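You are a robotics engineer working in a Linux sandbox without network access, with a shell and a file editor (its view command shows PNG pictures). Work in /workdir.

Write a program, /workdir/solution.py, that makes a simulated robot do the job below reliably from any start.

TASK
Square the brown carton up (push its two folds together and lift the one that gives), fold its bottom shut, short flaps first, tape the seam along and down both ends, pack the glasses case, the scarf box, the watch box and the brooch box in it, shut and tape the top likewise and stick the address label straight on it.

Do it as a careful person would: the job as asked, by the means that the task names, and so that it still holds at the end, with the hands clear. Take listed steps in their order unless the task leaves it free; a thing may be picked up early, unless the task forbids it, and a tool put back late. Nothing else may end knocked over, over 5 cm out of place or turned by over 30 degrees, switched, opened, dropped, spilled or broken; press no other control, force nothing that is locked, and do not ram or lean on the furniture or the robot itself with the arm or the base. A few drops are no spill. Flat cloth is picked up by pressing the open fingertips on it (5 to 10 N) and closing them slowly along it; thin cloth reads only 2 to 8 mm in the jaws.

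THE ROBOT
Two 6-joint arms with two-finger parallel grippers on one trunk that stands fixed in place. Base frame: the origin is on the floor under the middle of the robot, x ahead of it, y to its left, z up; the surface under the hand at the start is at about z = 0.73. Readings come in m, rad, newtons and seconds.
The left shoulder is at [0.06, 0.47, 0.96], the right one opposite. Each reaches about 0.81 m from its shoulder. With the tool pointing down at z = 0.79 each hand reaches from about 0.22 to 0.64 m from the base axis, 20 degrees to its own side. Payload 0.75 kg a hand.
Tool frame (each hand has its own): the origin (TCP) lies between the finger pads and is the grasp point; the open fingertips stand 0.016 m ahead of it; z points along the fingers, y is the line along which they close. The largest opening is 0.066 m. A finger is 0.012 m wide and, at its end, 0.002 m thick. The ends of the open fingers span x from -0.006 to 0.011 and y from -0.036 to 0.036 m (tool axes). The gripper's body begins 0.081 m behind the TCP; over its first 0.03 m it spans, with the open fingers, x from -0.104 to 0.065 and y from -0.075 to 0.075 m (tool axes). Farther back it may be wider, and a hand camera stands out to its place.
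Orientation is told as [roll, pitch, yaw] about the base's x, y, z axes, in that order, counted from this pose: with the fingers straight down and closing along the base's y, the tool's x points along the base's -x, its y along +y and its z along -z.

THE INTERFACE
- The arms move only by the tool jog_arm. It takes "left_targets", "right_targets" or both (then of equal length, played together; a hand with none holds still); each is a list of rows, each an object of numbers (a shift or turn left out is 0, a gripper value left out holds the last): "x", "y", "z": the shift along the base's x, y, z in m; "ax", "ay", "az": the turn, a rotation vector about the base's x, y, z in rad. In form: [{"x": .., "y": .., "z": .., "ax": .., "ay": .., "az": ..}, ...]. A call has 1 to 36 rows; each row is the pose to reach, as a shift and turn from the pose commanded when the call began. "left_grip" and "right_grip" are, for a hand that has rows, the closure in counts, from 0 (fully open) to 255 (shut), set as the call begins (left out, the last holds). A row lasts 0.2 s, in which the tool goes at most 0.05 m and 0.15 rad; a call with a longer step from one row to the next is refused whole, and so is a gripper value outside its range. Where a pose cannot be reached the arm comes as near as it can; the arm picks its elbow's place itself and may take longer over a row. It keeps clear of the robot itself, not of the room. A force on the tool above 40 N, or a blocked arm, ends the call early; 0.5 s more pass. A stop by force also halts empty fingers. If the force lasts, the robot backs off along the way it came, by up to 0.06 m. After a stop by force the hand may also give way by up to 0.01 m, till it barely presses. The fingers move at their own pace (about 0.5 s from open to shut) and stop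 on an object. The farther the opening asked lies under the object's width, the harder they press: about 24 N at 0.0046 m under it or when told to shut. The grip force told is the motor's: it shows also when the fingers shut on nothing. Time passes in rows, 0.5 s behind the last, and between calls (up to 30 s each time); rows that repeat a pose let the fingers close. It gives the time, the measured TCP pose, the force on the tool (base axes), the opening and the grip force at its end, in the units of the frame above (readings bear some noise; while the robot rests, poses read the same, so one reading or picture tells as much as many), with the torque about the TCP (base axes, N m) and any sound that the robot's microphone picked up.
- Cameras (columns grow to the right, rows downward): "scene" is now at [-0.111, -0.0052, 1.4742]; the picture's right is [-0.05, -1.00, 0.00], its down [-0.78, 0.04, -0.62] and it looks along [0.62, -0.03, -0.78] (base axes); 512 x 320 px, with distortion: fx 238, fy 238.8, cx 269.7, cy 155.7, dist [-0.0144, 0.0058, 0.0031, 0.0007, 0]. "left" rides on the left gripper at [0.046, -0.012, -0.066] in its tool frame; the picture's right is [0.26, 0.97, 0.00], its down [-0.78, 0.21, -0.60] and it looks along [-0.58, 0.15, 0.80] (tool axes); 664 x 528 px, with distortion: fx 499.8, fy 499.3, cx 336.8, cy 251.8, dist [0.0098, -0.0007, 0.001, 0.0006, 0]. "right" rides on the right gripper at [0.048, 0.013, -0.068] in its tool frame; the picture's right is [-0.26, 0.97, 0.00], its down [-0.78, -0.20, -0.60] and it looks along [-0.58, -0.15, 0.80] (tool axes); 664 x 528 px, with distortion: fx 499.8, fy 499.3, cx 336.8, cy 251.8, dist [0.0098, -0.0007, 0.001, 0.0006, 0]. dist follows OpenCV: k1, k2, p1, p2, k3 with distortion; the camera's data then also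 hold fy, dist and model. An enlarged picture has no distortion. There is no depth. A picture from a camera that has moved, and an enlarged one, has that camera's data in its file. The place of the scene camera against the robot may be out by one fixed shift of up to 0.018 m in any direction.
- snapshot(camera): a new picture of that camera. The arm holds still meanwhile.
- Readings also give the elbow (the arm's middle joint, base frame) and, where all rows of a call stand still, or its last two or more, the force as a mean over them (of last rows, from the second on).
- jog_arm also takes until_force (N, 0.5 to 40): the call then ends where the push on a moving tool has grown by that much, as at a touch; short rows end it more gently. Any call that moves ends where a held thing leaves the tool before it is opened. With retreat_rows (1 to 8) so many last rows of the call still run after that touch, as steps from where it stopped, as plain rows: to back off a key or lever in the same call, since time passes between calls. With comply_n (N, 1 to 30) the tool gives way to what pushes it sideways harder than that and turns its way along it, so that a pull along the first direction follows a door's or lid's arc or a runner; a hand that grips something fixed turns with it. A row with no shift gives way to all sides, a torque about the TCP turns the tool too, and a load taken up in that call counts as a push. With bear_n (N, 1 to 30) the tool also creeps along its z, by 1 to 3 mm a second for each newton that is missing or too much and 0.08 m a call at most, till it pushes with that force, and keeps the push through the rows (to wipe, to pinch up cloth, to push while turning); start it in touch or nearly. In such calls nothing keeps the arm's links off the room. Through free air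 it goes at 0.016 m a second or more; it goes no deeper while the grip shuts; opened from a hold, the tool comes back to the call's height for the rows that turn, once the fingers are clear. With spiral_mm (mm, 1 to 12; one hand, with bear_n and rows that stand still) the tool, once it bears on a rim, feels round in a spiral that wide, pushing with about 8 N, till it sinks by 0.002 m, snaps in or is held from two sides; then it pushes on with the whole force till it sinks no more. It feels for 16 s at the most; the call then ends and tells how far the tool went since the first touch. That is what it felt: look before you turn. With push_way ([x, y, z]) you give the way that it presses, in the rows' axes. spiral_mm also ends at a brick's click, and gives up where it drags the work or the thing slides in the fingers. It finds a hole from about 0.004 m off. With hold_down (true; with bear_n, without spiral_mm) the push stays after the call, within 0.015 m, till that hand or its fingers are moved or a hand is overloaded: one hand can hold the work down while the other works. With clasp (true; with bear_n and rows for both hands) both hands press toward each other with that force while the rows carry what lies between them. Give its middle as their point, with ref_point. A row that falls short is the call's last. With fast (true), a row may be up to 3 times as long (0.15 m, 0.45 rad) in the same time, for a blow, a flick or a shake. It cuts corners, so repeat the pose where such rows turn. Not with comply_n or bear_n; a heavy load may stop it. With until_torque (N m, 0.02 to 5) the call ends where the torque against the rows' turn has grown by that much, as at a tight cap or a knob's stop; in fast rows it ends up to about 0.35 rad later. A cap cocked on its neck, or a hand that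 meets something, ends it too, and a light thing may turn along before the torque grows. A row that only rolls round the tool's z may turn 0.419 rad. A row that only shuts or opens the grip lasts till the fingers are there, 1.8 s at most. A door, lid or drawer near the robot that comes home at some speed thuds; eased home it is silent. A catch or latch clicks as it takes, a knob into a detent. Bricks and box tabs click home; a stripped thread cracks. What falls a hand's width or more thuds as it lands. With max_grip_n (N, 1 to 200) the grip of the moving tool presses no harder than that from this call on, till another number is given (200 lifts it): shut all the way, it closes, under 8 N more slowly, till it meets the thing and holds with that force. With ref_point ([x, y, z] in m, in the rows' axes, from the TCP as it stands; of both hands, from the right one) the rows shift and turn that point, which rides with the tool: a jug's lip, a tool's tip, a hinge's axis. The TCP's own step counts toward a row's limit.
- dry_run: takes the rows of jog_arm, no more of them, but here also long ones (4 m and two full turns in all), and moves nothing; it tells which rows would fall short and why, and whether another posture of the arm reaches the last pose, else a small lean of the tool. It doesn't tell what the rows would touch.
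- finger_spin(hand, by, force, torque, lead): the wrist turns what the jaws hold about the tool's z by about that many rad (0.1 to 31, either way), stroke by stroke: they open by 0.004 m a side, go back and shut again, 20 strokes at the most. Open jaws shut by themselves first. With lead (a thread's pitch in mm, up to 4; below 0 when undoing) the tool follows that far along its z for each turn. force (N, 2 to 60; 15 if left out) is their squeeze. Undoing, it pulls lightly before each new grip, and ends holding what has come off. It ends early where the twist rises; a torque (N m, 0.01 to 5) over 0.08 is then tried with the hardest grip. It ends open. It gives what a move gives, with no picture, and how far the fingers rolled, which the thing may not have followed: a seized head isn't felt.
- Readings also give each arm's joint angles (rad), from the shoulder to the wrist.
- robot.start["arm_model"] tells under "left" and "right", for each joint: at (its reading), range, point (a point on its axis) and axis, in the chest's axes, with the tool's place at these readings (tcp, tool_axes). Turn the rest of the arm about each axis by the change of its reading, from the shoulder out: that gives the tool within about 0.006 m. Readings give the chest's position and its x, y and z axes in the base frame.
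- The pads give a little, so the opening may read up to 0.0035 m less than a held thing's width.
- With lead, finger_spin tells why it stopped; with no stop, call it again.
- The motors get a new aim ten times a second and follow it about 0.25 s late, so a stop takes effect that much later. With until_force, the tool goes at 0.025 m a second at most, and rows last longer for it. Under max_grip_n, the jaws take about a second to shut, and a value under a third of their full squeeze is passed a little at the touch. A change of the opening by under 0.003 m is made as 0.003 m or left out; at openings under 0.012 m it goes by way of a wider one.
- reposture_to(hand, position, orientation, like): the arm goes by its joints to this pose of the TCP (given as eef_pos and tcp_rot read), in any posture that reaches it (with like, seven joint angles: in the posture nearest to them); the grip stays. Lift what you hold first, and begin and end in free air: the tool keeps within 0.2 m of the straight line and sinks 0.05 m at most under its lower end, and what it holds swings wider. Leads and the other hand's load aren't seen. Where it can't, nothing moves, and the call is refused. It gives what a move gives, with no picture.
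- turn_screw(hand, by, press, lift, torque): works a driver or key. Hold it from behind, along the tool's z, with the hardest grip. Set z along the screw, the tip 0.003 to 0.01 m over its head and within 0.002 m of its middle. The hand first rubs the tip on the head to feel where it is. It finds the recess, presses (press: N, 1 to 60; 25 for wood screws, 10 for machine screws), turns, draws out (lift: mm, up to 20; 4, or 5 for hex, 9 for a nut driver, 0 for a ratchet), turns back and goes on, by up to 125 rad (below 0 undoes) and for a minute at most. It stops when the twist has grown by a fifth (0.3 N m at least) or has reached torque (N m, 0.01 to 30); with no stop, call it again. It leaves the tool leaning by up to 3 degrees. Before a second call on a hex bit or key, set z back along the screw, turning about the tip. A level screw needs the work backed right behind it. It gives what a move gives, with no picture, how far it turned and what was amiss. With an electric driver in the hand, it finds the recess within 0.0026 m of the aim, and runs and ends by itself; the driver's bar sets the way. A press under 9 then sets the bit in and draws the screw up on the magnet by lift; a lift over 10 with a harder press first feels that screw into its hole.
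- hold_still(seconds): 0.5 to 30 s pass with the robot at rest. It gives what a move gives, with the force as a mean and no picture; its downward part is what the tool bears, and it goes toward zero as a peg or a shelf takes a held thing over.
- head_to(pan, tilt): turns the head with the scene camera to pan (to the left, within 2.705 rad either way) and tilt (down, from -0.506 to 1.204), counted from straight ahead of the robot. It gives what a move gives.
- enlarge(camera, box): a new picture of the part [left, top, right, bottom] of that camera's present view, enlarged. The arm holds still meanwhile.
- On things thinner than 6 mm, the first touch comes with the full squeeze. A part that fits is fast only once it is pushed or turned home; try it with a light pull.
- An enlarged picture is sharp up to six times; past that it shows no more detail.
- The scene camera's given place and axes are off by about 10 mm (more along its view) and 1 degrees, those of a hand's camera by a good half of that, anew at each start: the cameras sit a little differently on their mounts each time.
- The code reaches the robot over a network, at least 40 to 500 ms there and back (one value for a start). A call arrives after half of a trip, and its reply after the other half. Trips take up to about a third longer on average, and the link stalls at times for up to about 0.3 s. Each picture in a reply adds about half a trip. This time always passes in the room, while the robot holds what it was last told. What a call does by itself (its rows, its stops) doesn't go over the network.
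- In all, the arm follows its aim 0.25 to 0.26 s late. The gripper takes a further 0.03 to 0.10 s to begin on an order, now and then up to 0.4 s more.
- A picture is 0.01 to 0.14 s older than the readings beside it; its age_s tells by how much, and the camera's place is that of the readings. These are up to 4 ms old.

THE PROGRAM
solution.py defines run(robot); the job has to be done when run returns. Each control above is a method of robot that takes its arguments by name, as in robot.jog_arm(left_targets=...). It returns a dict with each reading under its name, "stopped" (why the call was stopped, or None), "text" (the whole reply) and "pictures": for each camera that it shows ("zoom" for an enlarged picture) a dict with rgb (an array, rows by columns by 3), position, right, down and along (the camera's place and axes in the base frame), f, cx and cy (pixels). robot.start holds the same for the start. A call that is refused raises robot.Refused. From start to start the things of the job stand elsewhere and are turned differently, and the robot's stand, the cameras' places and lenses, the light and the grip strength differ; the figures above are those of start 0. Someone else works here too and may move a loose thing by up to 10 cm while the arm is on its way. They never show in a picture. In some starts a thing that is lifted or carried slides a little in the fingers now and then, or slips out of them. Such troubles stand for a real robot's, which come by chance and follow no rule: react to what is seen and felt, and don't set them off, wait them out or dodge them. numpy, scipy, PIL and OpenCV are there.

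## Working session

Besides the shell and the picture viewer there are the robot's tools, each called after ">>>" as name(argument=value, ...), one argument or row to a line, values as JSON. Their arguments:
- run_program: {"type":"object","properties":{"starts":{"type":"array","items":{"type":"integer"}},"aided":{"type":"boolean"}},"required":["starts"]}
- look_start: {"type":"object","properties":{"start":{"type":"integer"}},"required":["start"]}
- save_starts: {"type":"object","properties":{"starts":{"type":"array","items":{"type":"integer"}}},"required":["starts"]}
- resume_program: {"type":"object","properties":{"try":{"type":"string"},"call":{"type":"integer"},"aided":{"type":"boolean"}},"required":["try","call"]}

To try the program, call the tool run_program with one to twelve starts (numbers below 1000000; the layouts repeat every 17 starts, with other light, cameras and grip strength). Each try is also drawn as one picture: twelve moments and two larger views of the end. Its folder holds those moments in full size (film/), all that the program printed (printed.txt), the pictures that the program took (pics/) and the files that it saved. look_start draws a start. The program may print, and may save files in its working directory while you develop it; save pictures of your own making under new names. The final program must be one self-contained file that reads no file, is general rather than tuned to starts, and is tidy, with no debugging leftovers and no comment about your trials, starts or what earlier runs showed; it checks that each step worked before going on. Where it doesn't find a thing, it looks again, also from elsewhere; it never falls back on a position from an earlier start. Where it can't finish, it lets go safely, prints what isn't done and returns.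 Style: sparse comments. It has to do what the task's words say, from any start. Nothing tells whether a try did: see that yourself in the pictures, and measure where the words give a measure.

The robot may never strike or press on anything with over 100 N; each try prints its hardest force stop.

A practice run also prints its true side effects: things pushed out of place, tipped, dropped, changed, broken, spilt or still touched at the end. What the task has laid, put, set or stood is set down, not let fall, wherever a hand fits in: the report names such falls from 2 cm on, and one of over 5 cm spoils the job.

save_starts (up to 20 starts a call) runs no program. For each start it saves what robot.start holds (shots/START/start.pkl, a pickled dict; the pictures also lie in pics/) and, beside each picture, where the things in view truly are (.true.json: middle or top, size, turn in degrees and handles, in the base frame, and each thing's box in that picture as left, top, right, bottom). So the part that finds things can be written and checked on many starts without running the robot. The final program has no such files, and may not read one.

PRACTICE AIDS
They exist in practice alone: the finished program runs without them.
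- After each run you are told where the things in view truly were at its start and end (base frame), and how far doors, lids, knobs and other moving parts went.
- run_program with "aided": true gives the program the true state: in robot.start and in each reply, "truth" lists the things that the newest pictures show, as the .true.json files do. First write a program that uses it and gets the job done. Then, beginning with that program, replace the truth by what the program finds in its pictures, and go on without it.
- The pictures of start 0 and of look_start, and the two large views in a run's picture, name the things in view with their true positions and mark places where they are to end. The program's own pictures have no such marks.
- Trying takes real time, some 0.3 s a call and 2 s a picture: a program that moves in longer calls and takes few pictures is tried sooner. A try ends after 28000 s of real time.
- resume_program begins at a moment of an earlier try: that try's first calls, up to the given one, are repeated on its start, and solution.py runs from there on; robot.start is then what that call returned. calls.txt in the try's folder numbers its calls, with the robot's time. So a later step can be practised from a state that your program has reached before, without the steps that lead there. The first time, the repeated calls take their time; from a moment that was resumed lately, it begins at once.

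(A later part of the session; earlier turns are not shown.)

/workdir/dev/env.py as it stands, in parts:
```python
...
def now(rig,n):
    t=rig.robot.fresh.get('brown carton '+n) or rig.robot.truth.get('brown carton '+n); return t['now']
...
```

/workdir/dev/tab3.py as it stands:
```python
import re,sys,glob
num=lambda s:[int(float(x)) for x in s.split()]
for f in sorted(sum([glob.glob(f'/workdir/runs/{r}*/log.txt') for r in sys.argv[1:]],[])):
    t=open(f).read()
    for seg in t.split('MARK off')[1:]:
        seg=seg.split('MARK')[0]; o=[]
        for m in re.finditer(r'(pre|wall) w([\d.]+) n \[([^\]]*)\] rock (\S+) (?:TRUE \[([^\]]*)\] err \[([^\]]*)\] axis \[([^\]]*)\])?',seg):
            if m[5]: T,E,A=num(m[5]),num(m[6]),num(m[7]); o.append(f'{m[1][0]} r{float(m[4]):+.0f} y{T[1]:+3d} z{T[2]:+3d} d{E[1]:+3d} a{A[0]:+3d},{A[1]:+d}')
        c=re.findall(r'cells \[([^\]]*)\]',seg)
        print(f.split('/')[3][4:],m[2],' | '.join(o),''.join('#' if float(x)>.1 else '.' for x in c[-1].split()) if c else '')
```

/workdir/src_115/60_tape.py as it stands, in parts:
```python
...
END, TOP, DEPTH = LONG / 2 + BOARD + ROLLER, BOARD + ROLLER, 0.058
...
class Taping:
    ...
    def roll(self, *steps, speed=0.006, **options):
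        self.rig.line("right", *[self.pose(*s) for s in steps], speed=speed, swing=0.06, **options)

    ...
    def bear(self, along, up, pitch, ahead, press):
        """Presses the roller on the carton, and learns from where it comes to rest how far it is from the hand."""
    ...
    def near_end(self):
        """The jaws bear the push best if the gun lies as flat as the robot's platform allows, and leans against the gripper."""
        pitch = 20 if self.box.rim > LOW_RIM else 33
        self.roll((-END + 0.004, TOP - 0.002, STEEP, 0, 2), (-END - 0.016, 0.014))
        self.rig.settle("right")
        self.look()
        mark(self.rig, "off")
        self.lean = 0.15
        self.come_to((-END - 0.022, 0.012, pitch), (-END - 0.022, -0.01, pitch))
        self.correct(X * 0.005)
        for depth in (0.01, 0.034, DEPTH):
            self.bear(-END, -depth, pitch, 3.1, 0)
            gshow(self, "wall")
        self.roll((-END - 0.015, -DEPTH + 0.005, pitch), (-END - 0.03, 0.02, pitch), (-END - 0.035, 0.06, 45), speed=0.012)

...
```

```bash
cd /workdir && python - <<'E'
p='src/60_tape.py'; s=open(p).read()
s=s.replace('''        pitch = 20 if self.box.rim > LOW_RIM else 33
''','''        usual, weak = 20 if self.box.rim > LOW_RIM else 33, np.interp(self.rig.now["right_grip_force"], (21, 25), (1, 0))
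        pitch, push = usual - 5 * weak, 3.1 - 0.85 * weak
''')
s=s.replace("self.bear(-END, -depth, pitch, 3.1, 0)","self.bear(-END, -depth, pitch, push, 0)")
s=s.replace("self.roll((-END - 0.015, -DEPTH + 0.005, pitch), (-END - 0.03, 0.02, pitch), (-END","self.roll((-END - 0.015, -DEPTH + 0.005, usual), (-END - 0.03, 0.02, usual), (-END")
open(p,'w').write(s)
E
cat src/70_pack.py; printf 'import job\ndef run(robot):\n    job.run(robot)\n' > dev/step.py
```

```text
# Packing

SLOTS = {"glasses case": (-0.035, 0.034), "scarf box": (-0.042, -0.034), "watch box": (0.07, -0.034), "brooch box": (0.078, 0.034)}
ITEM_GRIP = 8
FLOOR = TABLE + 2 * BOARD


def item_grasp(item, turned, tilt):
    """The hand on an item, leaning by tilt toward its camera's side."""
    R = rz(item.yaw + turned + np.pi) @ DOWN @ ry(tilt)
    return item.middle + Z * (item.height - 0.012) - 0.008 * R[:, 2], R


def fits(hand, pose, blocks, margin=0.004):
    """Whether the hand can come straight down to this pose."""
    return min(slack(hand, (pose[0] + Z * up, pose[1])) for up in (0, 0.07)) > 0.06 and clearance(hand, pose, blocks) > margin


def holds(item, blocks, hands=HANDS, tilts=sorted(range(-40, 35, 5), key=abs), margin=0.004):
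    return ((hand, (turned, rad(tilt))) for tilt in tilts for turned in np.arange(0, 2 * np.pi, item.period) for hand in hands
            if fits(hand, item_grasp(item, turned, rad(tilt)), blocks, margin))


def packing_hold(item, blocks, margin=0.004):
    return next(holds(item, blocks, ["right"], (0, 10, 20)[::1 if item.length > 0.1 else -1], margin), None)


def relay(rig, item):
    """A hand, its hold and a free place for the item, from where the right hand can pack it."""
    blocks = rig.others("table", item.name)
    grips = list(holds(item, blocks))
    places = [item.moved((x, y), a) for x in np.arange(rig.edge + 0.035, 0.47, 0.02) for y in np.arange(-0.02, 0.17, 0.02)
              for a in np.arange(8) * np.pi / 8] if grips else []
    places.sort(key=lambda p: norm((p.middle - vec(rig.edge + 0.07, 0.06, TABLE)) * (1, 0.7, 0)))
    for place in places:
        if place.skin()[:, 0].min() > rig.edge - 0.015 and gap_to_blocks(place.skin(), 0.016, blocks) > 0 and packing_hold(place, blocks, 0.01):
            for (hand, hold), flip in itertools.product(grips, (0, np.pi)):
                if fits(hand, item_grasp(place, hold[0] + flip, hold[1]), blocks, 0.006):
                    return hand, hold, item.moved(place.middle, place.yaw + flip)
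    return None


def dragging(item, turned, tilt, move, share=0.0, up=0.0):
    """Both fingertips on an item's top, toward its trailing side, so that it does not tip."""
    point = item.middle + move * share - unit(move) * 0.007 + Z * (item.height + up)
    return tip_at(point, rz(item.yaw + turned + np.pi / 2) @ DOWN @ ry(tilt))


def freeing(rig, items):
    """An item, a hand, its hold and a short drag after which the item can be taken."""
    for (far, margin), item in itertools.product(((0.03, 0.01), (0.05, 0.01), (0.08, 0.008), (0.12, 0.005), (0.05, 0.004)), items):
        blocks, skin = rig.others("table", item.name), item.skin()
        for move in sorted(RING * far, key=lambda m: m[0] + 0.3 * m[1]):
            gaps = [gap_to_blocks(skin + move * t, 0, blocks) for t in np.linspace(0, 1, 6)]
            if min(gaps) > min(gaps[0], 0.004) - 0.002 and item.middle[0] + move[0] > rig.edge + 0.04 \
                    and any(holds(item.moved(item.middle + move, item.yaw), blocks, margin=margin)):
                for tilt, turned, hand in itertools.product(rad((0, 10, -10, 15, -15, 20, -20)), (0, np.pi), HANDS):
                    if all(fits(hand, dragging(item, turned, tilt, move, t), blocks, 0.002) for t in (0, 1)):
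                        return item, hand, (turned, tilt, move)
    return None


def hover_over(rig, hand, item, grasp, opening):
    """Brings the hand over an item. Gives the item as the hand's camera sees it, if the grasp still fits there."""
    rig.park(HANDS[1 - HANDS.index(hand)])
    for _ in range(3):
        p, R = grasp(item)
        rig.go(hand, (p + Z * 0.06, R), grip=opening)
        view = rig.look(hand)
        found = item_evidence(rig, view, item.name)
        seen = fit_item(view, found, item, 0.003, stay=40)[0]
        print("   hover", ((seen.middle - item.middle)[:2] * 1000).round(1), np.degrees(seen.yaw - item.yaw).round(1), vec(edge_match(view, found, seen.parts())).round(2))  #dev
        if min(edge_match(view, found, seen.parts()) - vec(0.85, 0.1)) < 0:
            seen = find_item(rig, item.name, item.middle, [hand])
            seen = seen.moved(seen.middle, item.yaw + wrap(seen.yaw - item.yaw, item.period))
        if apart(keep(rig, seen), item) < 0.008:
            return seen
        if seen.size != item.size or not fits(hand, grasp(seen), rig.others("table", item.name), 0):
            break
        item = seen
    rig.park(hand)
    return None


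def drag_free(rig, item, hand, hold):
    def tips(share, up=0.0, press=0.0):
        p, R = dragging(item, *hold, share, up)
        return pressing(hand, (p, R), (unit(hold[2]) * 0.4 * share - Z) * press, p + 0.016 * R[:, 2])

    item = hover_over(rig, hand, item, lambda seen: dragging(seen, *hold), item.length * 0.45)
    if item:
        rig.line(hand, tips(0, 0.01), speed=0.02)
        rig.settle(hand)
        rig.line(hand, tips(0), tips(0, 0, 4), tips(1, 0, 4), speed=0.007, rest=2)
        rig.note("dragged")
        rig.line(hand, tips(1), tips(1, 0.06), speed=0.012)


def corners_in_hand(item, hold):
    p, R = item_grasp(item, *hold)
    return (slab(item.middle, item.yaw, item.length, item.width, TABLE, TABLE + item.height) - p) @ R


def slot_pose(box, item, hold):
    """The hand leans away from the walls: the long things go to the near end and the small ones to the far end."""
    along, across = SLOTS[item.name]
    small = along > 0
    R = turn(box.along * rad(12) * np.sign(across)) @ rz(box.yaw + np.pi * small) @ DOWN @ ry(max(hold[1], rad(21) * small))
    corners = corners_in_hand(item, hold) @ R.T
    point = box.at(along, across) - corners.mean(0)
    return vec(point[0], point[1], FLOOR + 0.004 - corners[:, 2].min()), R


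def holding(rig, hand):
    return len(rig.load[hand]) > 0 and rig.width(hand) > 0.012


def take(rig, hand, item, hold):
    """Tells whether the item is in the hand."""
    item = hover_over(rig, hand, item, lambda seen: item_grasp(seen, *hold), FULL)
    if not item:
        return False
    p, R = item_grasp(item, *hold)
    rig.line(hand, (p + Z * 0.03, R), speed=0.02)
    rig.settle(hand, within=0.0015)
    rig.line(hand, (p, R), speed=0.01, rest=1)
    rig.note("touch")
    if rig.pose(hand)[0][2] > p[2] + 0.007 or abs(rig.grip(hand, 0, rest=8, max_grip_n=ITEM_GRIP) - item.width) > 0.007:
        rig.grip(hand, FULL)
        rig.line(hand, (p + Z * 0.07, R), speed=0.02)
        rig.park(hand)
        return False
    corners = corners_in_hand(item, hold)
    rig.load[hand] = [np.c_[[corners[[0, 1, 4, 5]].mean(0), corners.mean(0), corners[[2, 3, 6, 7]].mean(0)], np.full(3, 0.03)]]
    del rig.blocks[item.name]
    rig.line(hand, (p + Z * 0.07, R), speed=0.015)
    rig.note("lifted")
    return True


def let_go(rig, hand, item):
    if not holding(rig, hand):
        raise Failed(f"the {item.name} has left the hand")
    rig.grip(hand, min(item.width + 0.009, FULL), rest=3)
    rig.load[hand] = ()


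def put_down(rig, hand, place, hold):
    p, R = item_grasp(place, *hold)
    rig.go(hand, (p + Z * 0.07, R), pace=0.7)
    rig.line(hand, (p + Z * 0.015, R), speed=0.015)
    rig.settle(hand)
    rig.line(hand, (p + Z * 0.001, R), speed=0.008)
    let_go(rig, hand, keep(rig, place))
    rig.line(hand, (p + Z * 0.07, R), speed=0.02)


def put_in(rig, item, hold):
    def over(box):
        p, R = slot_pose(box, item, hold)
        inward = box.at(0, 0) - box.at(*(SLOTS[item.name] * vec(0.4, 0.7)))
        return vec(p[0], p[1], box.rim + FLAP + 0.06) + inward, R

    box = approach(rig.things["carton"], lambda b: rig.go("right", over(b), pace=0.7), lambda b: find_box(rig, b))
    (high, _), (p, R) = over(box), slot_pose(box, item, hold)
    rig.line("right", (high - Z * 0.02, R), speed=0.015)
    rig.settle("right")
    rig.line("right", (high - Z * 0.09, R), (p + Z * 0.05, R), speed=0.015)
    rig.settle("right")
    rig.line("right", (p, R), speed=0.008, rest=1)
    rig.note("in")
    if rig.pose("right")[0][2] > p[2] + 0.015:
        raise Failed(f"the {item.name} does not go down into the carton")
    let_go(rig, "right", item)
    del rig.things[item.name]
    rig.line("right", (p + Z * 0.04, R), (high - Z * 0.09, R), (high, R), speed=0.02)
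    rig.note("out")


def carry(rig, item, hand, hold, place=None):
    """Takes an item to a place on the table or into the carton; after a hitch it is tried again or set back."""
    if not take(rig, hand, item, hold):
        return
    for goal in (place, place, item):
        try:
            return put_down(rig, hand, goal, hold) if goal else put_in(rig, item, hold)
        except Failed as trouble:
            if not holding(rig, hand):
                raise
            print("Carrying on:", trouble)
            rig.resync(hand)
            rig.shift(hand, Z * max(0.97 - rig.aim[hand][0][2], 0), speed=0.02)
    raise Failed(f"the {item.name} cannot be set down")


def seen_inside(rig, name):
    box = rig.things["carton"]
    inside = [slab(box.middle, box.yaw, LONG, SHORT, TABLE, box.rim)]
    view = rig.peer("right", box.at(0, 0, -WALL), [box.at(*at) for at in ((0, 0, 0.22), (-0.03, -0.03, 0.22), (0, -0.06, 0.25))])
    rig.park("right")
    return bool(view and patches(view, item_evidence(rig, view, name) * outline(view, inside), FLOOR + 0.03, 0.0008))


def items_left(rig):
    """Looks for the items that have not been packed. One that has slipped from the hand may lie in the carton."""
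    view = rig.zoom(vec(0.43, 0.1, TABLE), 3)
    for name in [n for n in ITEMS if n in rig.things]:
        item = spot_item(rig, view, name)
        if item:
            keep(rig, item)
        elif name not in rig.blocks and seen_inside(rig, name):
            del rig.things[name]
        else:
            find_item(rig, name, rig.things[name].middle, HANDS)
    return sorted((rig.things[n] for n in ITEMS if n in rig.things), key=lambda i: norm(i.middle - vec(rig.edge + 0.04, 0.05, TABLE)))


def pack_next(rig, items):
    """Only the right hand reaches into the carton, so far items are first set nearer, and hemmed ones are first drawn free."""
    for item in items:
        plan = packing_hold(item, rig.others("table", item.name))
        if plan:
            print("pack", item.name, np.degrees(plan[1]))  #dev
            return carry(rig, item, *plan)
    for item in items:
        plan = relay(rig, item)
        if plan:
            print("relay", item.name, plan[0], np.degrees(plan[1]), plan[2].middle, np.degrees(plan[2].yaw))  #dev
            carry(rig, item, *plan)
            return rig.park(plan[0])
    plan = freeing(rig, items)
    if plan:
        print("drag", plan[0].name, plan[1], plan[2][2][:2] * 100)  #dev
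        drag_free(rig, *plan)
        return rig.park(*HANDS)
    box, aside = rig.things["carton"], free_place(rig, 0.39, -0.32, 0, LOW_RIM)
    if apart(box, aside) < 0.03:
        raise Failed("there is no way to take the " + " or the ".join(i.name for i in items))
    print("slide", "aside")  #dev
    return slide(rig, box, aside, (-1, 0))


def pack(rig):
    for _ in range(20):
        items = items_left(rig)
        if not items:
            return
        try:
            pack_next(rig, items)
        except Failed as trouble:
            print("Packing on:", trouble)
            rig.note("trouble")
            rig.withdraw(*HANDS)
    raise Failed("the items cannot all be taken")
```

```bash
cd /workdir && sed -i 's/FLOOR + 0.004 - corners/FLOOR + 0.001 - corners/' src/70_pack.py && cat solution.py && cat dev/log.sh
```

```text
import sys,contextlib,traceback
sys.path.insert(0,'/workdir/dev')
def run(robot):
    with open('log.txt','w',buffering=1) as f, contextlib.redirect_stdout(f):
        try:
            import step
            step.run(robot)
        except Exception: print('CRASH',traceback.format_exc()[-900:])
    L=open('log.txt').read().splitlines()
    print(*[l[:250] for l in ([l for l in L if l.startswith('MARK')][-1:]+[l for l in L if l.startswith(('FAILED','CRASH','label '))])],sep='\n')
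#!/bin/bash
# log.sh RUNPREFIX [width]
for d in /workdir/runs/$1*; do echo "== $d"; cut -c1-${2:-220} $(find $d -name log.txt | head -1); done
```

>>> run_program(
  starts=[55,50,59,23,22,48],
  aided=true,
)

```text
start 55: the program ran to its end; ended at 2216 s after 1284 calls; force stops 0; side effects: none; picture: runs/119_start55/film.png
truly, at the start (base frame, m): brown carton middle [0.379, -0.094, 0.732], turned -95.0 degrees; glasses case middle [0.4, 0.134, 0.748], turned -91.0 degrees; brown carton inside top [0.335, -0.09, 0.818], turned -95.0 degrees; scarf box middle [0.497, 0.223, 0.745], turned 97.0 degrees; watch box middle [0.313, 0.092, 0.75], turned -47.0 degrees; brooch box middle [0.367, 0.29, 0.744], turned 105.0 degrees; address label middle [0.609, 0.095, 0.805], turned -60.0 degrees; brown carton left wall middle [0.382, -0.059, 0.739], turned to 2.0 degrees (shut 90.0, open 0.0); brown carton left bottom flap middle [0.293, -0.051, 0.739], turned to 0.0 degrees (shut 90.0, open 0.0); brown carton front bottom flap middle [0.286, -0.085, 0.732], turned to 0.0 degrees (shut 90.0, open 0.0); brown carton left top flap middle [0.472, -0.068, 0.739], turned to 0.0 degrees (shut 90.0, open 0.0); brown carton front top flap middle [0.472, -0.103, 0.732], turned to 0.0 degrees (shut 90.0, open 0.0); brown carton back wall middle [0.363, -0.264, 0.742], turned to 178.0 degrees (shut 90.0, open 0.0); brown carton back bottom flap middle [0.269, -0.255, 0.742], turned to 0.0 degrees (shut 90.0, open 0.0); brown carton back top flap middle [0.456, -0.272, 0.742], turned to 0.0 degrees (shut 90.0, open 0.0); phone bridge middle [0.517, 0.345, 0.747], turned -90.0 degrees
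truly, at the end (base frame, m): brown carton middle [0.381, -0.231, 0.782], turned 151.0 degrees; scarf box middle [0.369, -0.17, 0.752], turned -28.0 degrees; address label middle [0.441, -0.115, 0.835], turned -115.0 degrees; battery pack middle [0.342, 0.54, 0.753], turned -86.0 degrees; side rail middle [0.517, 0.512, 0.747], turned -90.0 degrees; light bar middle [0.517, 0.461, 0.752], turned 0.0 degrees; side rail middle [0.517, 0.562, 0.747], turned -90.0 degrees; purple turntable middle [0.332, 0.705, 0.739], turned -90.0 degrees; light bar middle [0.517, 0.409, 0.752], turned 0.0 degrees; bar rest middle [0.517, 0.45, 0.736], turned -90.0 degrees; orange t-shirt middle [0.54, -0.759, 0.76], its own corners (two of the hem, then the upper outer ends) [[0.553, -0.793, 0.737], [0.557, -0.766, 0.731], [0.625, -0.701, 0.731], [0.439, -0.787, 0.731]], the middle of its top edge [0.522, -0.715, 0.732], 21% lying open; phone bridge middle [0.517, 0.345, 0.747], turned -90.0 degrees; red tape gun middle [0.546, -0.467, 0.759], turned 20.0 degrees
truly, parts that move: brown carton left wall turns from 90 (shut) to 0 (open) degrees: 2 at the start, 2 to 135 on the way, 90 at the end; brown carton left bottom flap turns from 90 (shut) to 0 (open) degrees: 0 at the start, 0 to 148.1 on the way, 89.7 at the end; brown carton front bottom flap turns from 90 (shut) to 0 (open) degrees: 0 at the start, -0.5 to 90.4 on the way, 90 at the end; brown carton left top flap turns from 90 (shut) to 0 (open) degrees: 0 at the start, 0 to 126.1 on the way, 90 at the end; brown carton front top flap turns from 90 (shut) to 0 (open) degrees: 0 at the start, -84.4 to 90.3 on the way, 89.4 at the end; brown carton back wall turns from 90 (shut) to 0 (open) degrees: 178 at the start, 45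 to 178 on the way, 90 at the end; brown carton back bottom flap turns from 90 (shut) to 0 (open) degrees: 0 at the start, -0.8 to 90.4 on the way, 90 at the end; brown carton back top flap turns from 90 (shut) to 0 (open) degrees: 0 at the start, -83.5 to 90.3 on the way, 90.2 at the end
MARK 12:stick_the_label_on cpu 4 call 1284 t=2216.2
label 0.9909863 [0.441 4.709 0.   ] 3.025585124923785

start 50: the program ran to its end; ended at 1540 s after 1003 calls; force stops 0; side effects: none; picture: runs/119_start50/film.png
truly, at the start (base frame, m): brown carton middle [0.487, -0.145, 0.732], turned -90.0 degrees; glasses case middle [0.426, 0.251, 0.748], turned -81.0 degrees; brown carton inside top [0.442, -0.145, 0.818], turned -90.0 degrees; scarf box middle [0.557, 0.106, 0.745], turned 91.0 degrees; watch box middle [0.367, 0.055, 0.75], turned -88.0 degrees; brooch box middle [0.339, 0.245, 0.744], turned 41.0 degrees; address label middle [0.65, 0.115, 0.805], turned -90.0 degrees; brown carton left bottom flap middle [0.397, -0.11, 0.739], turned to 0.0 degrees (shut 90.0, open 0.0); brown carton front bottom flap middle [0.393, -0.145, 0.732], turned to 0.0 degrees (shut 90.0, open 0.0); brown carton back bottom flap middle [0.393, -0.315, 0.742], turned to 0.0 degrees (shut 90.0, open 0.0); brown carton left wall middle [0.487, -0.11, 0.739], turned to 2.0 degrees (shut 90.0, open 0.0); brown carton back wall middle [0.487, -0.315, 0.742], turned to 178.0 degrees (shut 90.0, open 0.0); brown carton left top flap middle [0.577, -0.11, 0.739], turned to 0.0 degrees (shut 90.0, open 0.0); brown carton front top flap middle [0.581, -0.145, 0.732], turned to 0.0 degrees (shut 90.0, open 0.0); phone bridge middle [0.567, 0.295, 0.747], turned -90.0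 degrees; brown carton back top flap middle [0.581, -0.315, 0.742], turned to 0.0 degrees (shut 90.0, open 0.0)
truly, at the end (base frame, m): brown carton middle [0.396, -0.23, 0.782], turned 154.0 degrees; scarf box middle [0.378, -0.17, 0.752], turned -25.0 degrees; address label middle [0.45, -0.112, 0.835], turned -113.0 degrees; battery pack middle [0.392, 0.49, 0.753], turned -86.0 degrees; purple turntable middle [0.382, 0.655, 0.739], turned -90.0 degrees; red tape gun middle [0.518, -0.57, 0.759], turned 11.0 degrees; side rail middle [0.567, 0.512, 0.747], turned -90.0 degrees; side rail middle [0.567, 0.462, 0.747], turned -90.0 degrees; light bar middle [0.567, 0.411, 0.752], turned 0.0 degrees; bar rest middle [0.567, 0.4, 0.736], turned -90.0 degrees; light bar middle [0.567, 0.359, 0.752], turned 0.0 degrees; orange t-shirt middle [0.59, -0.809, 0.76], its own corners (two of the hem, then the upper outer ends) [[0.603, -0.843, 0.737], [0.607, -0.816, 0.731], [0.675, -0.751, 0.731], [0.489, -0.837, 0.731]], the middle of its top edge [0.572, -0.765, 0.732], 21% lying open; phone bridge middle [0.567, 0.295, 0.747], turned -90.0 degrees
truly, parts that move: brown carton left bottom flap turns from 90 (shut) to 0 (open) degrees: 0 at the start, 0 to 147.7 on the way, 89.7 at the end; brown carton front bottom flap turns from 90 (shut) to 0 (open) degrees: 0 at the start, -1.5 to 90.3 on the way, 90 at the end; brown carton back bottom flap turns from 90 (shut) to 0 (open) degrees: 0 at the start, -1.7 to 90.3 on the way, 90 at the end; brown carton left wall turns from 90 (shut) to 0 (open) degrees: 2 at the start, 2 to 135 on the way, 88.5 at the end; brown carton back wall turns from 90 (shut) to 0 (open) degrees: 178 at the start, 45 to 178 on the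 way, 91.5 at the end; brown carton left top flap turns from 90 (shut) to 0 (open) degrees: 0 at the start, -1.5 to 126.1 on the way, 90 at the end; brown carton front top flap turns from 90 (shut) to 0 (open) degrees: 0 at the start, -83.2 to 90.3 on the way, 90 at the end; brown carton back top flap turns from 90 (shut) to 0 (open) degrees: 0 at the start, -83.7 to 90.3 on the way, 90.2 at the end
MARK 12:stick_the_label_on cpu 3 call 1003 t=1539.5
label 0.97555226 [2.726 2.07  0.   ] 2.5925028401247308

start 59: the program ran to its end; ended at 504 s after 297 calls; force stops 0; side effects: tape gun on the floor; picture: runs/119_start59/film.png
truly, at the start (base frame, m): brown carton middle [0.487, -0.145, 0.732], turned -90.0 degrees; glasses case middle [0.451, 0.083, 0.748], turned 80.0 degrees; brown carton inside top [0.442, -0.145, 0.818], turned -90.0 degrees; scarf box middle [0.565, 0.132, 0.745], turned 87.0 degrees; watch box middle [0.367, 0.055, 0.75], turned -88.0 degrees; brooch box middle [0.34, 0.246, 0.744], turned -116.0 degrees; address label middle [0.65, 0.115, 0.805], turned -90.0 degrees; brown carton left bottom flap middle [0.397, -0.11, 0.739], turned to 0.0 degrees (shut 90.0, open 0.0); brown carton front bottom flap middle [0.393, -0.145, 0.732], turned to 0.0 degrees (shut 90.0, open 0.0); brown carton back bottom flap middle [0.393, -0.315, 0.742], turned to 0.0 degrees (shut 90.0, open 0.0); brown carton left wall middle [0.487, -0.11, 0.739], turned to 2.0 degrees (shut 90.0, open 0.0); brown carton back wall middle [0.487, -0.315, 0.742], turned to 178.0 degrees (shut 90.0, open 0.0); brown carton left top flap middle [0.577, -0.11, 0.739], turned to 0.0 degrees (shut 90.0, open 0.0); brown carton front top flap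 middle [0.581, -0.145, 0.732], turned to 0.0 degrees (shut 90.0, open 0.0); phone bridge middle [0.567, 0.295, 0.747], turned -90.0 degrees; brown carton back top flap middle [0.581, -0.315, 0.742], turned to 0.0 degrees (shut 90.0, open 0.0)
truly, at the end (base frame, m): brown carton middle [0.389, -0.259, 0.866], turned -22.0 degrees; glasses case middle [0.451, 0.083, 0.748], turned 80.0 degrees; brown carton inside top [0.422, -0.178, 0.911], turned -22.0 degrees; scarf box middle [0.565, 0.132, 0.745], turned 87.0 degrees; watch box middle [0.367, 0.055, 0.75], turned -88.0 degrees; brooch box middle [0.34, 0.246, 0.744], turned -116.0 degrees; address label middle [0.65, 0.115, 0.805], turned -90.0 degrees; battery pack middle [0.392, 0.49, 0.753], turned -86.0 degrees; purple turntable middle [0.382, 0.655, 0.739], turned -90.0 degrees; side rail middle [0.567, 0.512, 0.747], turned -90.0 degrees; side rail middle [0.567, 0.462, 0.747], turned -90.0 degrees; light bar middle [0.567, 0.411, 0.752], turned 0.0 degrees; bar rest middle [0.567, 0.4, 0.736], turned -90.0 degrees; light bar middle [0.567, 0.359, 0.752], turned 0.0 degrees; phone bridge middle [0.567, 0.295, 0.747], turned -90.0 degrees; orange t-shirt middle [0.59, -0.809, 0.76], its own corners (two of the hem, then the upper outer ends) [[0.603, -0.843, 0.737], [0.607, -0.816, 0.731], [0.675, -0.751, 0.731], [0.489, -0.837, 0.731]], the middle of its top edge [0.572, -0.765, 0.732], 21% lying open
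truly, parts that move: brown carton left bottom flap turns from 90 (shut) to 0 (open) degrees: 0 at the start, 0 to 147.8 on the way, 89.8 at the end; brown carton front bottom flap turns from 90 (shut) to 0 (open) degrees: 0 at the start, -1.4 to 90.3 on the way, 53.4 at the end; brown carton back bottom flap turns from 90 (shut) to 0 (open) degrees: 0 at the start, -1.6 to 90.3 on the way, 53.4 at the end; brown carton left wall turns from 90 (shut) to 0 (open) degrees: 2 at the start, 2 to 135 on the way, 87.8 at the end; brown carton back wall turns from 90 (shut) to 0 (open) degrees: 178 at the start, 45 to 178 on the way, 92.2 at the end; brown carton left top flap turns from 90 (shut) to 0 (open) degrees: 0 at the start, 0 to 0 on the way, 0 at the end; brown carton front top flap turns from 90 (shut) to 0 (open) degrees: 0 at the start, 0 to 3.5 on the way, 1.8 at the end; brown carton back top flap turns from 90 (shut) to 0 (open) degrees: 0 at the start, -1.9 to 2.5 on the way, 0.1 at the end
MARK 4:turn_it_for_taping cpu 1 call 135 t=238.0
FAILED shut and tape the bottom

start 23: the program ran to its end; ended at 1661 s after 1012 calls; force stops 0; side effects: none; picture: runs/119_start23/film.png
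truly, at the start (base frame, m): brown carton middle [0.487, -0.145, 0.732], turned -90.0 degrees; glasses case middle [0.453, 0.105, 0.748], turned -89.0 degrees; brown carton inside top [0.442, -0.145, 0.818], turned -90.0 degrees; scarf box middle [0.554, 0.086, 0.745], turned -89.0 degrees; watch box middle [0.367, 0.055, 0.75], turned -88.0 degrees; brooch box middle [0.336, 0.226, 0.744], turned 38.0 degrees; address label middle [0.65, 0.115, 0.805], turned -90.0 degrees; brown carton front bottom flap middle [0.393, -0.145, 0.732], turned to 0.0 degrees (shut 90.0, open 0.0); brown carton back bottom flap middle [0.393, -0.315, 0.742], turned to 0.0 degrees (shut 90.0, open 0.0); brown carton left bottom flap middle [0.397, -0.11, 0.739], turned to 0.0 degrees (shut 90.0, open 0.0); brown carton back wall middle [0.487, -0.315, 0.742], turned to 178.0 degrees (shut 90.0, open 0.0); brown carton left wall middle [0.487, -0.11, 0.739], turned to 2.0 degrees (shut 90.0, open 0.0); phone bridge middle [0.567, 0.295, 0.747], turned -90.0 degrees; brown carton front top flap middle [0.581, -0.145, 0.732], turned to 0.0 degrees (shut 90.0, open 0.0); brown carton back top flap middle [0.581, -0.315, 0.742], turned to 0.0 degrees (shut 90.0, open 0.0); brown carton left top flap middle [0.577, -0.11, 0.739], turned to 0.0 degrees (shut 90.0, open 0.0)
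truly, at the end (base frame, m): brown carton middle [0.37, -0.234, 0.782], turned 152.0 degrees; brown carton inside top [0.411, -0.158, 0.738], turned 152.0 degrees; scarf box middle [0.359, -0.174, 0.752], turned 152.0 degrees; address label middle [0.434, -0.118, 0.835], turned -116.0 degrees; battery pack middle [0.392, 0.49, 0.753], turned -86.0 degrees; purple turntable middle [0.382, 0.655, 0.739], turned -90.0 degrees; side rail middle [0.567, 0.512, 0.747], turned -90.0 degrees; red tape gun middle [0.522, -0.569, 0.759], turned 10.0 degrees; side rail middle [0.567, 0.462, 0.747], turned -90.0 degrees; light bar middle [0.567, 0.411, 0.752], turned 0.0 degrees; bar rest middle [0.567, 0.4, 0.736], turned -90.0 degrees; light bar middle [0.567, 0.359, 0.752], turned 0.0 degrees; phone bridge middle [0.567, 0.295, 0.747], turned -90.0 degrees; orange t-shirt middle [0.59, -0.809, 0.76], its own corners (two of the hem, then the upper outer ends) [[0.603, -0.843, 0.737], [0.607, -0.816, 0.731], [0.675, -0.751, 0.731], [0.489, -0.837, 0.731]], the middle of its top edge [0.572, -0.765, 0.732], 21% lying open
truly, parts that move: brown carton front bottom flap turns from 90 (shut) to 0 (open) degrees: 0 at the start, -4.8 to 90.5 on the way, 90 at the end; brown carton back bottom flap turns from 90 (shut) to 0 (open) degrees: 0 at the start, -5.6 to 90.5 on the way, 90 at the end; brown carton left bottom flap turns from 90 (shut) to 0 (open) degrees: 0 at the start, 0 to 147.4 on the way, 89.7 at the end; brown carton back wall turns from 90 (shut) to 0 (open) degrees: 178 at the start, 45 to 178 on the way, 90.3 at the end; brown carton left wall turns from 90 (shut) to 0 (open) degrees: 2 at the start, 2 to 135 on the way, 89.7 at the end; brown carton front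 top flap turns from 90 (shut) to 0 (open) degrees: 0 at the start, -84.4 to 90.3 on the way, 89.8 at the end; brown carton back top flap turns from 90 (shut) to 0 (open) degrees: 0 at the start, -82.7 to 90.3 on the way, 90.3 at the end; brown carton left top flap turns from 90 (shut) to 0 (open) degrees: 0 at the start, -1.5 to 126.1 on the way, 90 at the end
MARK 12:stick_the_label_on cpu 4 call 1012 t=1661.1
label 0.98593444 [4.919 3.853 0.   ] 1.9436984577681018

start 22: the program ran to its end; ended at 2185 s after 1261 calls; force stops 0; side effects: none; picture: runs/119_start22/film.png
truly, at the start (base frame, m): brown carton middle [0.487, -0.145, 0.732], turned -90.0 degrees; glasses case middle [0.453, 0.105, 0.748], turned -89.0 degrees; brown carton inside top [0.442, -0.145, 0.818], turned -90.0 degrees; scarf box middle [0.537, 0.105, 0.745], turned -92.0 degrees; watch box middle [0.367, 0.055, 0.75], turned -88.0 degrees; brooch box middle [0.369, 0.221, 0.744], turned -39.0 degrees; address label middle [0.65, 0.115, 0.805], turned -90.0 degrees; brown carton left bottom flap middle [0.397, -0.11, 0.739], turned to 0.0 degrees (shut 90.0, open 0.0); brown carton front bottom flap middle [0.393, -0.145, 0.732], turned to 0.0 degrees (shut 90.0, open 0.0); brown carton back bottom flap middle [0.393, -0.315, 0.742], turned to 0.0 degrees (shut 90.0, open 0.0); brown carton left wall middle [0.487, -0.11, 0.739], turned to 2.0 degrees (shut 90.0, open 0.0); phone bridge middle [0.567, 0.295, 0.747], turned -90.0 degrees; brown carton back wall middle [0.487, -0.315, 0.742], turned to 178.0 degrees (shut 90.0, open 0.0); brown carton left top flap middle [0.577, -0.11, 0.739], turned to 0.0 degrees (shut 90.0, open 0.0); label feeder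 middle [0.676, 0.115, 0.767], turned -90.0 degrees; brown carton front top flap middle [0.581, -0.145, 0.732], turned to 0.0 degrees (shut 90.0, open 0.0)
truly, at the end (base frame, m): brown carton middle [0.383, -0.237, 0.782], turned 155.0 degrees; brown carton inside top [0.421, -0.158, 0.738], turned 155.0 degrees; scarf box middle [0.369, -0.177, 0.752], turned -25.0 degrees; address label middle [0.439, -0.119, 0.835], turned -114.0 degrees; battery pack middle [0.392, 0.49, 0.753], turned -86.0 degrees; purple turntable middle [0.382, 0.655, 0.739], turned -90.0 degrees; side rail middle [0.567, 0.512, 0.747], turned -90.0 degrees; red tape gun middle [0.521, -0.574, 0.759], turned 6.0 degrees; side rail middle [0.567, 0.462, 0.747], turned -90.0 degrees; light bar middle [0.567, 0.411, 0.752], turned 0.0 degrees; bar rest middle [0.567, 0.4, 0.736], turned -90.0 degrees; light bar middle [0.567, 0.359, 0.752], turned 0.0 degrees; phone bridge middle [0.567, 0.295, 0.747], turned -90.0 degrees; orange t-shirt middle [0.59, -0.809, 0.76], its own corners (two of the hem, then the upper outer ends) [[0.603, -0.843, 0.737], [0.607, -0.816, 0.731], [0.675, -0.751, 0.731], [0.489, -0.837, 0.731]], the middle of its top edge [0.572, -0.765, 0.732], 21% lying open
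truly, parts that move: brown carton left bottom flap turns from 90 (shut) to 0 (open) degrees: 0 at the start, 0 to 148.3 on the way, 89.7 at the end; brown carton front bottom flap turns from 90 (shut) to 0 (open) degrees: 0 at the start, -1.8 to 90.3 on the way, 90 at the end; brown carton back bottom flap turns from 90 (shut) to 0 (open) degrees: 0 at the start, -3 to 90.3 on the way, 90 at the end; brown carton left wall turns from 90 (shut) to 0 (open) degrees: 2 at the start, 2 to 135 on the way, 91.7 at the end; brown carton back wall turns from 90 (shut) to 0 (open) degrees: 178 at the start, 45 to 178 on the way, 88.3 at the end; brown carton left top flap turns from 90 (shut) to 0 (open) degrees: 0 at the start, -1.5 to 126.2 on the way, 90 at the end; brown carton front top flap turns from 90 (shut) to 0 (open) degrees: 0 at the start, -83.7 to 90.3 on the way, 89.2 at the end; brown carton right bottom flap turns from 90 (shut) to 0 (open) degrees: -0 at the start, -0 to 147.2 on the way, 89.7 at the end
MARK 12:stick_the_label_on cpu 3 call 1261 t=2185.0
label 0.9971499 [-2.416  4.634  0.   ] 1.3448605010128707

start 48: the program ran to its end; ended at 1173 s after 724 calls; force stops 0; side effects: watch box was let fall 2 cm into its place; picture: runs/119_start48/film.png
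truly, at the start (base frame, m): brown carton middle [0.446, -0.089, 0.732], turned -91.0 degrees; glasses case middle [0.403, 0.155, 0.748], turned -89.0 degrees; brown carton inside top [0.402, -0.088, 0.818], turned -91.0 degrees; scarf box middle [0.5, 0.124, 0.745], turned -100.0 degrees; watch box middle [0.316, 0.108, 0.75], turned 19.0 degrees; brooch box middle [0.373, 0.298, 0.744], turned 133.0 degrees; address label middle [0.637, 0.143, 0.805], turned -112.0 degrees; brown carton left bottom flap middle [0.357, -0.052, 0.739], turned to 0.0 degrees (shut 90.0, open 0.0); brown carton front bottom flap middle [0.352, -0.087, 0.732], turned to 0.0 degrees (shut 90.0, open 0.0); brown carton left wall middle [0.447, -0.054, 0.739], turned to 2.0 degrees (shut 90.0, open 0.0); brown carton back bottom flap middle [0.349, -0.257, 0.742], turned to 0.0 degrees (shut 90.0, open 0.0); brown carton back wall middle [0.443, -0.259, 0.742], turned to 178.0 degrees (shut 90.0, open 0.0); brown carton left top flap middle [0.537, -0.055, 0.739], turned to 0.0 degrees (shut 90.0, open 0.0); brown carton front top flap middle [0.54, -0.091, 0.732], turned to 0.0 degrees (shut 90.0, open 0.0); brown carton back top flap middle [0.537, -0.26, 0.742], turned to 0.0 degrees (shut 90.0, open 0.0); phone bridge middle [0.517, 0.345, 0.747], turned -90.0 degrees
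truly, at the end (base frame, m): brown carton middle [0.392, -0.235, 0.782], turned 151.0 degrees; brooch box middle [0.525, -0.163, 0.751], turned -31.0 degrees; address label middle [0.45, -0.121, 0.835], turned -118.0 degrees; battery pack middle [0.342, 0.54, 0.753], turned -86.0 degrees; side rail middle [0.517, 0.512, 0.747], turned -90.0 degrees; light bar middle [0.517, 0.461, 0.752], turned 0.0 degrees; side rail middle [0.517, 0.562, 0.747], turned -90.0 degrees; purple turntable middle [0.332, 0.705, 0.739], turned -90.0 degrees; light bar middle [0.517, 0.409, 0.752], turned 0.0 degrees; bar rest middle [0.517, 0.45, 0.736], turned -90.0 degrees; orange t-shirt middle [0.54, -0.759, 0.76], its own corners (two of the hem, then the upper outer ends) [[0.553, -0.793, 0.737], [0.557, -0.766, 0.731], [0.625, -0.701, 0.731], [0.439, -0.787, 0.731]], the middle of its top edge [0.522, -0.715, 0.732], 21% lying open; phone bridge middle [0.517, 0.345, 0.747], turned -90.0 degrees; red tape gun middle [0.546, -0.455, 0.759], turned 19.0 degrees
truly, parts that move: brown carton left bottom flap turns from 90 (shut) to 0 (open) degrees: 0 at the start, 0 to 148 on the way, 89.7 at the end; brown carton front bottom flap turns from 90 (shut) to 0 (open) degrees: 0 at the start, -1.1 to 90.3 on the way, 90 at the end; brown carton left wall turns from 90 (shut) to 0 (open) degrees: 2 at the start, 2 to 135 on the way, 88.4 at the end; brown carton back bottom flap turns from 90 (shut) to 0 (open) degrees: 0 at the start, -1.6 to 90.3 on the way, 90 at the end; brown carton back wall turns from 90 (shut) to 0 (open) degrees: 178 at the start, 45 to 178 on the way, 91.6 at the end; brown carton left top flap turns from 90 (shut) to 0 (open) degrees: 0 at the start, 0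 to 124.3 on the way, 90 at the end; brown carton front top flap turns from 90 (shut) to 0 (open) degrees: 0 at the start, -82.2 to 90.3 on the way, 90 at the end; brown carton back top flap turns from 90 (shut) to 0 (open) degrees: 0 at the start, -82.8 to 90.3 on the way, 90.2 at the end
MARK 12:stick_the_label_on cpu 4 call 724 t=1172.9
label 0.980587 [-1.809  0.905  0.   ] 0.357821876427109
```

```bash
cd /workdir && python dev/tab3.py 119 | cut -c1-170; sed -n '/^MARK 4/,$p' runs/119_start59/log.txt | cut -c1-210 | head -50
```

```text
start22 18.8 p r-1 y +2 z -6 d -2 a -2,+5 | w r-2 y +1 z -7 d -1 a -3,+4 | w r-1 y -1 z-30 d -2 a -4,+4 | w r-2 y -1 z-56 d -2 a -4,+4 ##.
start22 18.8 p r-1 y -1 z-17 d -2 a -3,+4 | w r-1 y -3 z-18 d -2 a -3,+4 | w r-1 y -3 z-40 d -2 a -4,+4 | w r-1 y -2 z-64 d -2 a -4,+3 ###
start22 19.0 p r-1 y +3 z -4 d +0 a -1,+5 | w r-2 y +4 z -5 d +0 a -2,+4 | w r-2 y +4 z-26 d +0 a -2,+3 | w r-2 y +4 z-50 d +0 a -2,+3 ..#
start22 19.6 p r-2 y +5 z-13 d +0 a -1,+4 | w r-2 y +6 z-12 d -1 a -2,+3 | w r-3 y +6 z-34 d -1 a -3,+2 | w r-3 y +2 z-58 d -2 a -4,+2 ..#
start22 19.3 p r-2 y -2 z-12 d +0 a -1,+5 | w r-2 y -2 z-10 d -1 a -2,+4 | w r-2 y -1 z-35 d +0 a -2,+3 | w r-3 y -4 z-60 d -1 a -3,+3 ..#
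start22 19.3 p r-1 y +8 z-12 d +0 a -1,+5 | w r-2 y +9 z-11 d +0 a -2,+3 | w r-2 y+10 z-34 d +0 a -3,+2 | w r-3 y +9 z-59 d +0 a -3,+2 ##########
start22 19.0 p r-1 y +1 z -8 d -1 a -2,+5 | w r-2 y +2 z -7 d -1 a -3,+4 | w r-2 y +3 z-31 d -1 a -3,+3 | w r-2 y +1 z-55 d -1 a -3,+3 .##
start22 18.5 p r+0 y -2 z-17 d -2 a -3,+5 | w r-0 y -1 z-18 d -2 a -3,+4 | w r-0 y -5 z-43 d -3 a -4,+4 | w r+0 y -5 z-68 d -3 a -5,+3 ###
start23 19.2 p r-0 y +2 z-10 d +0 a -1,+4 | w r-1 y +2 z-10 d +0 a -2,+2 | w r-0 y +3 z-32 d +0 a -2,+2 | w r-1 y +2 z-57 d +0 a -2,+3 ...
start23 18.4 p r+2 y-10 z-25 d -3 a -6,+1 | w r+2 y-10 z-26 d -4 a -7,+0 | w r+2 y -9 z-52 d -4 a -7,+0 | w r+5 y-25 z-90 d-10 a-14,-4 ###
start23 18.9 p r+0 y -1 z -2 d -1 a -1,+5 | w r-0 y +0 z -1 d -1 a -2,+4 | w r-0 y -1 z-25 d -2 a -3,+3 | w r-0 y -1 z-50 d -1 a -3,+3 ..#
start23 19.1 p r-0 y +1 z-17 d -1 a -2,+4 | w r-1 y +3 z-17 d -1 a -3,+3 | w r-1 y +3 z-38 d -1 a -3,+3 | w r-1 y +0 z-65 d -1 a -4,+3 ###
start48 19.1 p r-1 y +0 z -8 d -1 a -1,+5 | w r-2 y -3 z -9 d -1 a -3,+4 | w r-2 y -3 z-32 d -1 a -2,+4 | w r-2 y -1 z-55 d -1 a -2,+4 ###
start48 19.1 p r+1 y +2 z -7 d -1 a -2,+6 | w r-2 y +6 z -5 d +0 a -4,+3 | w r-2 y +7 z-28 d +0 a -4,+3 | w r-2 y +7 z-51 d -1 a -4,+3 ###
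start50 19.0 p r+1 y +2 z -5 d +0 a +0,+6 | w r-1 y +2 z -5 d +0 a -1,+5 | w r-1 y +2 z-27 d +0 a -1,+4 | w r-1 y +2 z-51 d +0 a -1,+4 ###
start50 18.3 p r+1 y +9 z-24 d +2 a -5,+4 | w r+1 y +7 z-22 d +1 a -6,+4 | w r+1 y +7 z-45 d +1 a -6,+3 | w r+0 y +7 z-71 d +1 a -6,+3 ..#
start50 19.0 p r+3 y+11 z-11 d +1 a -5,+6 | w r-1 y+13 z -8 d +1 a -7,+3 | w r-1 y+14 z-28 d +1 a -6,+3 | w r-1 y+14 z-54 d +1 a -7,+3 ###
start55 19.0 p r-1 y -2 z-10 d +0 a -2,+4 | w r-1 y -5 z -9 d -1 a -3,+3 | w r-1 y -5 z-34 d -1 a -3,+3 | w r-1 y -7 z-58 d -2 a -4,+3 ...
start55 22.0 p r-4 y +6 z-10 d +0 a -1,+2 | w r-5 y +2 z-13 d -1 a -2,+1 | w r-5 y +1 z-38 d -2 a -4,-2 | w r-5 y-25 z-63 d-10 a-15,-8 ...
start55 19.0 p r-1 y -6 z-18 d +0 a -2,+4 | w r-2 y -9 z-17 d -1 a -3,+4 | w r-1 y -9 z-43 d -2 a -3,+3 | w r+3 y-36 z-84 d-10 a-16,-4 ###
start55 18.8 p r-1 y +1 z -4 d +0 a -3,+5 | w r-2 y +0 z -4 d +0 a -4,+4 | w r-1 y -1 z-28 d -1 a -5,+3 | w r+3 y-25 z-69 d -9 a-18,-1 ..#
start55 19.2 p r-2 y +7 z-14 d +1 a -5,+4 ##########
start55 18.8 p r-0 y +1 z -9 d +0 a -2,+5 | w r-1 y +2 z-10 d +0 a -4,+3 | w r-1 y -1 z-33 d -1 a -4,+3 | w r-1 y -1 z-57 d -1 a -5,+3 .##
start55 19.0 p r-1 y +6 z-15 d +0 a -5,+4 | w r-2 y +4 z-13 d +0 a -5,+4 | w r-1 y +3 z-35 d -1 a -6,+3 | w r-1 y +2 z-59 d -1 a -6,+3 #.#
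start55 19.2 p r-2 y -5 z-11 d +0 a -4,+4 | w r-2 y -7 z-15 d -1 a -6,+3 | w r+3 y-28 z-51 d-10 a-17,-1 | w r+3 y-29 z-75 d -9 a-17,-1 ###
MARK 4:turn_it_for_taping cpu 1 call 135 t=238.0
   crease 0 1.5   crease 15 2.6   crease 30 3.9   crease 44 5.2   crease 44 5.5folded: c=[ 0.425 -0.18   0.866] long=[-0.92  0.39 -0.  ] up=[ 0.  0. -1.] wall 88 B 90 90 90 90 T ? -0 3 -2
   tips [[ 52.   8.]
 [-32.   2.]]
held: c=[ 0.425 -0.179  0.866] long=[-0.92  0.39 -0.  ] up=[-0. -0. -1.] wall 88 B 90 90 90 90 T 0 ? 3 -1
   gap 0.97
   [167]>> stopped in row 16 (right hand): the held thing left the tool; the commanded pose is now the measured one
     F [0.5, 0.9, 5.9] [-1.8, 0.3, -1.4] qL [1.089, 0.836, 0.0, 0.833, 0.066, 0.737, -0.161] qR [-0.218, 0.471, 0.0, 1.445, -0.021, 1.223, 2.747]
Taking the tape gun again: stopped in row 16 (right hand): the held thing left the tool; the commanded pose is now the measured one
hanging: c=[ 0.425 -0.18   0.866] long=[-0.92  0.39 -0.  ] up=[-0. -0. -1.] wall 88 B 90 90 83 82 T 0 ? ? -0
hanging: c=[ 0.426 -0.18   0.866] long=[-0.92  0.39 -0.  ] up=[ 0. -0. -1.] wall 88 B 90 90 83 81 T 0 ? ? -0
   [189]>> heard: thud
   [193] miss tape gun #1 [0.    0.079]
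   [194] miss tape gun #2 [0. 0.]
   [197] miss tape gun #3 [0. 0.]
   [198] miss tape gun #4 [0.    0.789]
   [201] miss tape gun #5 [0. 0.]
Trouble: the tape gun is not seen as it should be
['<lambda>:44', 'seal:28', 'tape_seam:355', 'fetch_gun:108', 'approach:346', 'find:95', '_s:115', 'search:320']
trouble: c=[ 0.425 -0.179  0.866] long=[-0.92  0.39  0.  ] up=[-0. -0. -1.] wall 88 B 90 90 82 80 T 0 ? 2 -0
   cells [-1.  -1.  -1.   0.2  0.   0.  -1.  -1.  -1.  -1. ]
   crease 0 1.5   crease 15 1.5   crease 30 1.5   crease 44 1.5   crease 44 1.5folded: c=[ 0.425 -0.181  0.866] long=[-0.92  0.39 -0.  ] up=[ 0.  0. -1.] wall 88 B 90 90 90 90 T ? -0 4 -1
   tips [[ 56.   7.]
 [-34.   2.]]
held: c=[ 0.425 -0.179  0.867] long=[-0.92  0.4  -0.  ] up=[ 0. -0. -1.] wall 88 B 90 90 90 90 T 0 ? 2 0
   gap 0.95
   [236] miss tape gun #1 [0.    0.417]
   [237] miss tape gun #2 [0. 0.]
   [240] miss tape gun #3 [0. 0.]
   [241] miss tape gun #4 [0.   0.82]
   [244] miss tape gun #5 [0. 0.]
Trouble: the tape gun is not seen as it should be
['<lambda>:44', 'seal:28', 'tape_seam:355', 'fetch_gun:108', 'approach:346', 'find:95', '_s:115', 'search:320']
trouble: c=[ 0.425 -0.178  0.867] long=[-0.92  0.4  -0.  ] up=[ 0. -0. -1.] wall 88 B 90 90 90 90 T 0 ? 1 1
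   cells [-1.  -1.  -1.   0.2  0.   0.  -1.  -1.  -1.  -1. ]
   crease 0 1.5   crease 15 1.5   crease 30 1.5   crease 44 1.5   crease 44 1.5folded: c=[ 0.425 -0.18   0.866] long=[-0.92  0.39 -0.  ] up=[ 0.  0. -1.] wall 88 B 90 90 90 90 T ? -0 3 -1
   tips [[ 55.   7.]
 [-32.   3.]]
held: c=[ 0.424 -0.179  0.867] long=[-0.92  0.4  -0.  ] up=[ 0. -0. -1.] wall 88 B 90 90 90 90 T 0 ? 2 0
   gap 0.96
   [280] miss tape gun #1 [0. 0.]
   [281] miss tape gun #2 [0. 0.]
   [284] miss tape gun #3 [0. 0.]
   [285] miss tape gun #4 [0.    0.814]
   [288] miss tape gun #5 [0. 0.]
Trouble: the tape gun is not seen as it should be
['<lambda>:44', 'seal:28', 'tape_seam:355', 'fetch_gun:108', 'approach:346', 'find:95', '_s:115', 'search:320']
trouble: c=[ 0.424 -0.179  0.867] long=[-0.92  0.4  -0.  ] up=[ 0. -0. -1.] wall 88 B 90 90 90 90 T 0 ? 1 1
FAILED shut and tape the bottom
```

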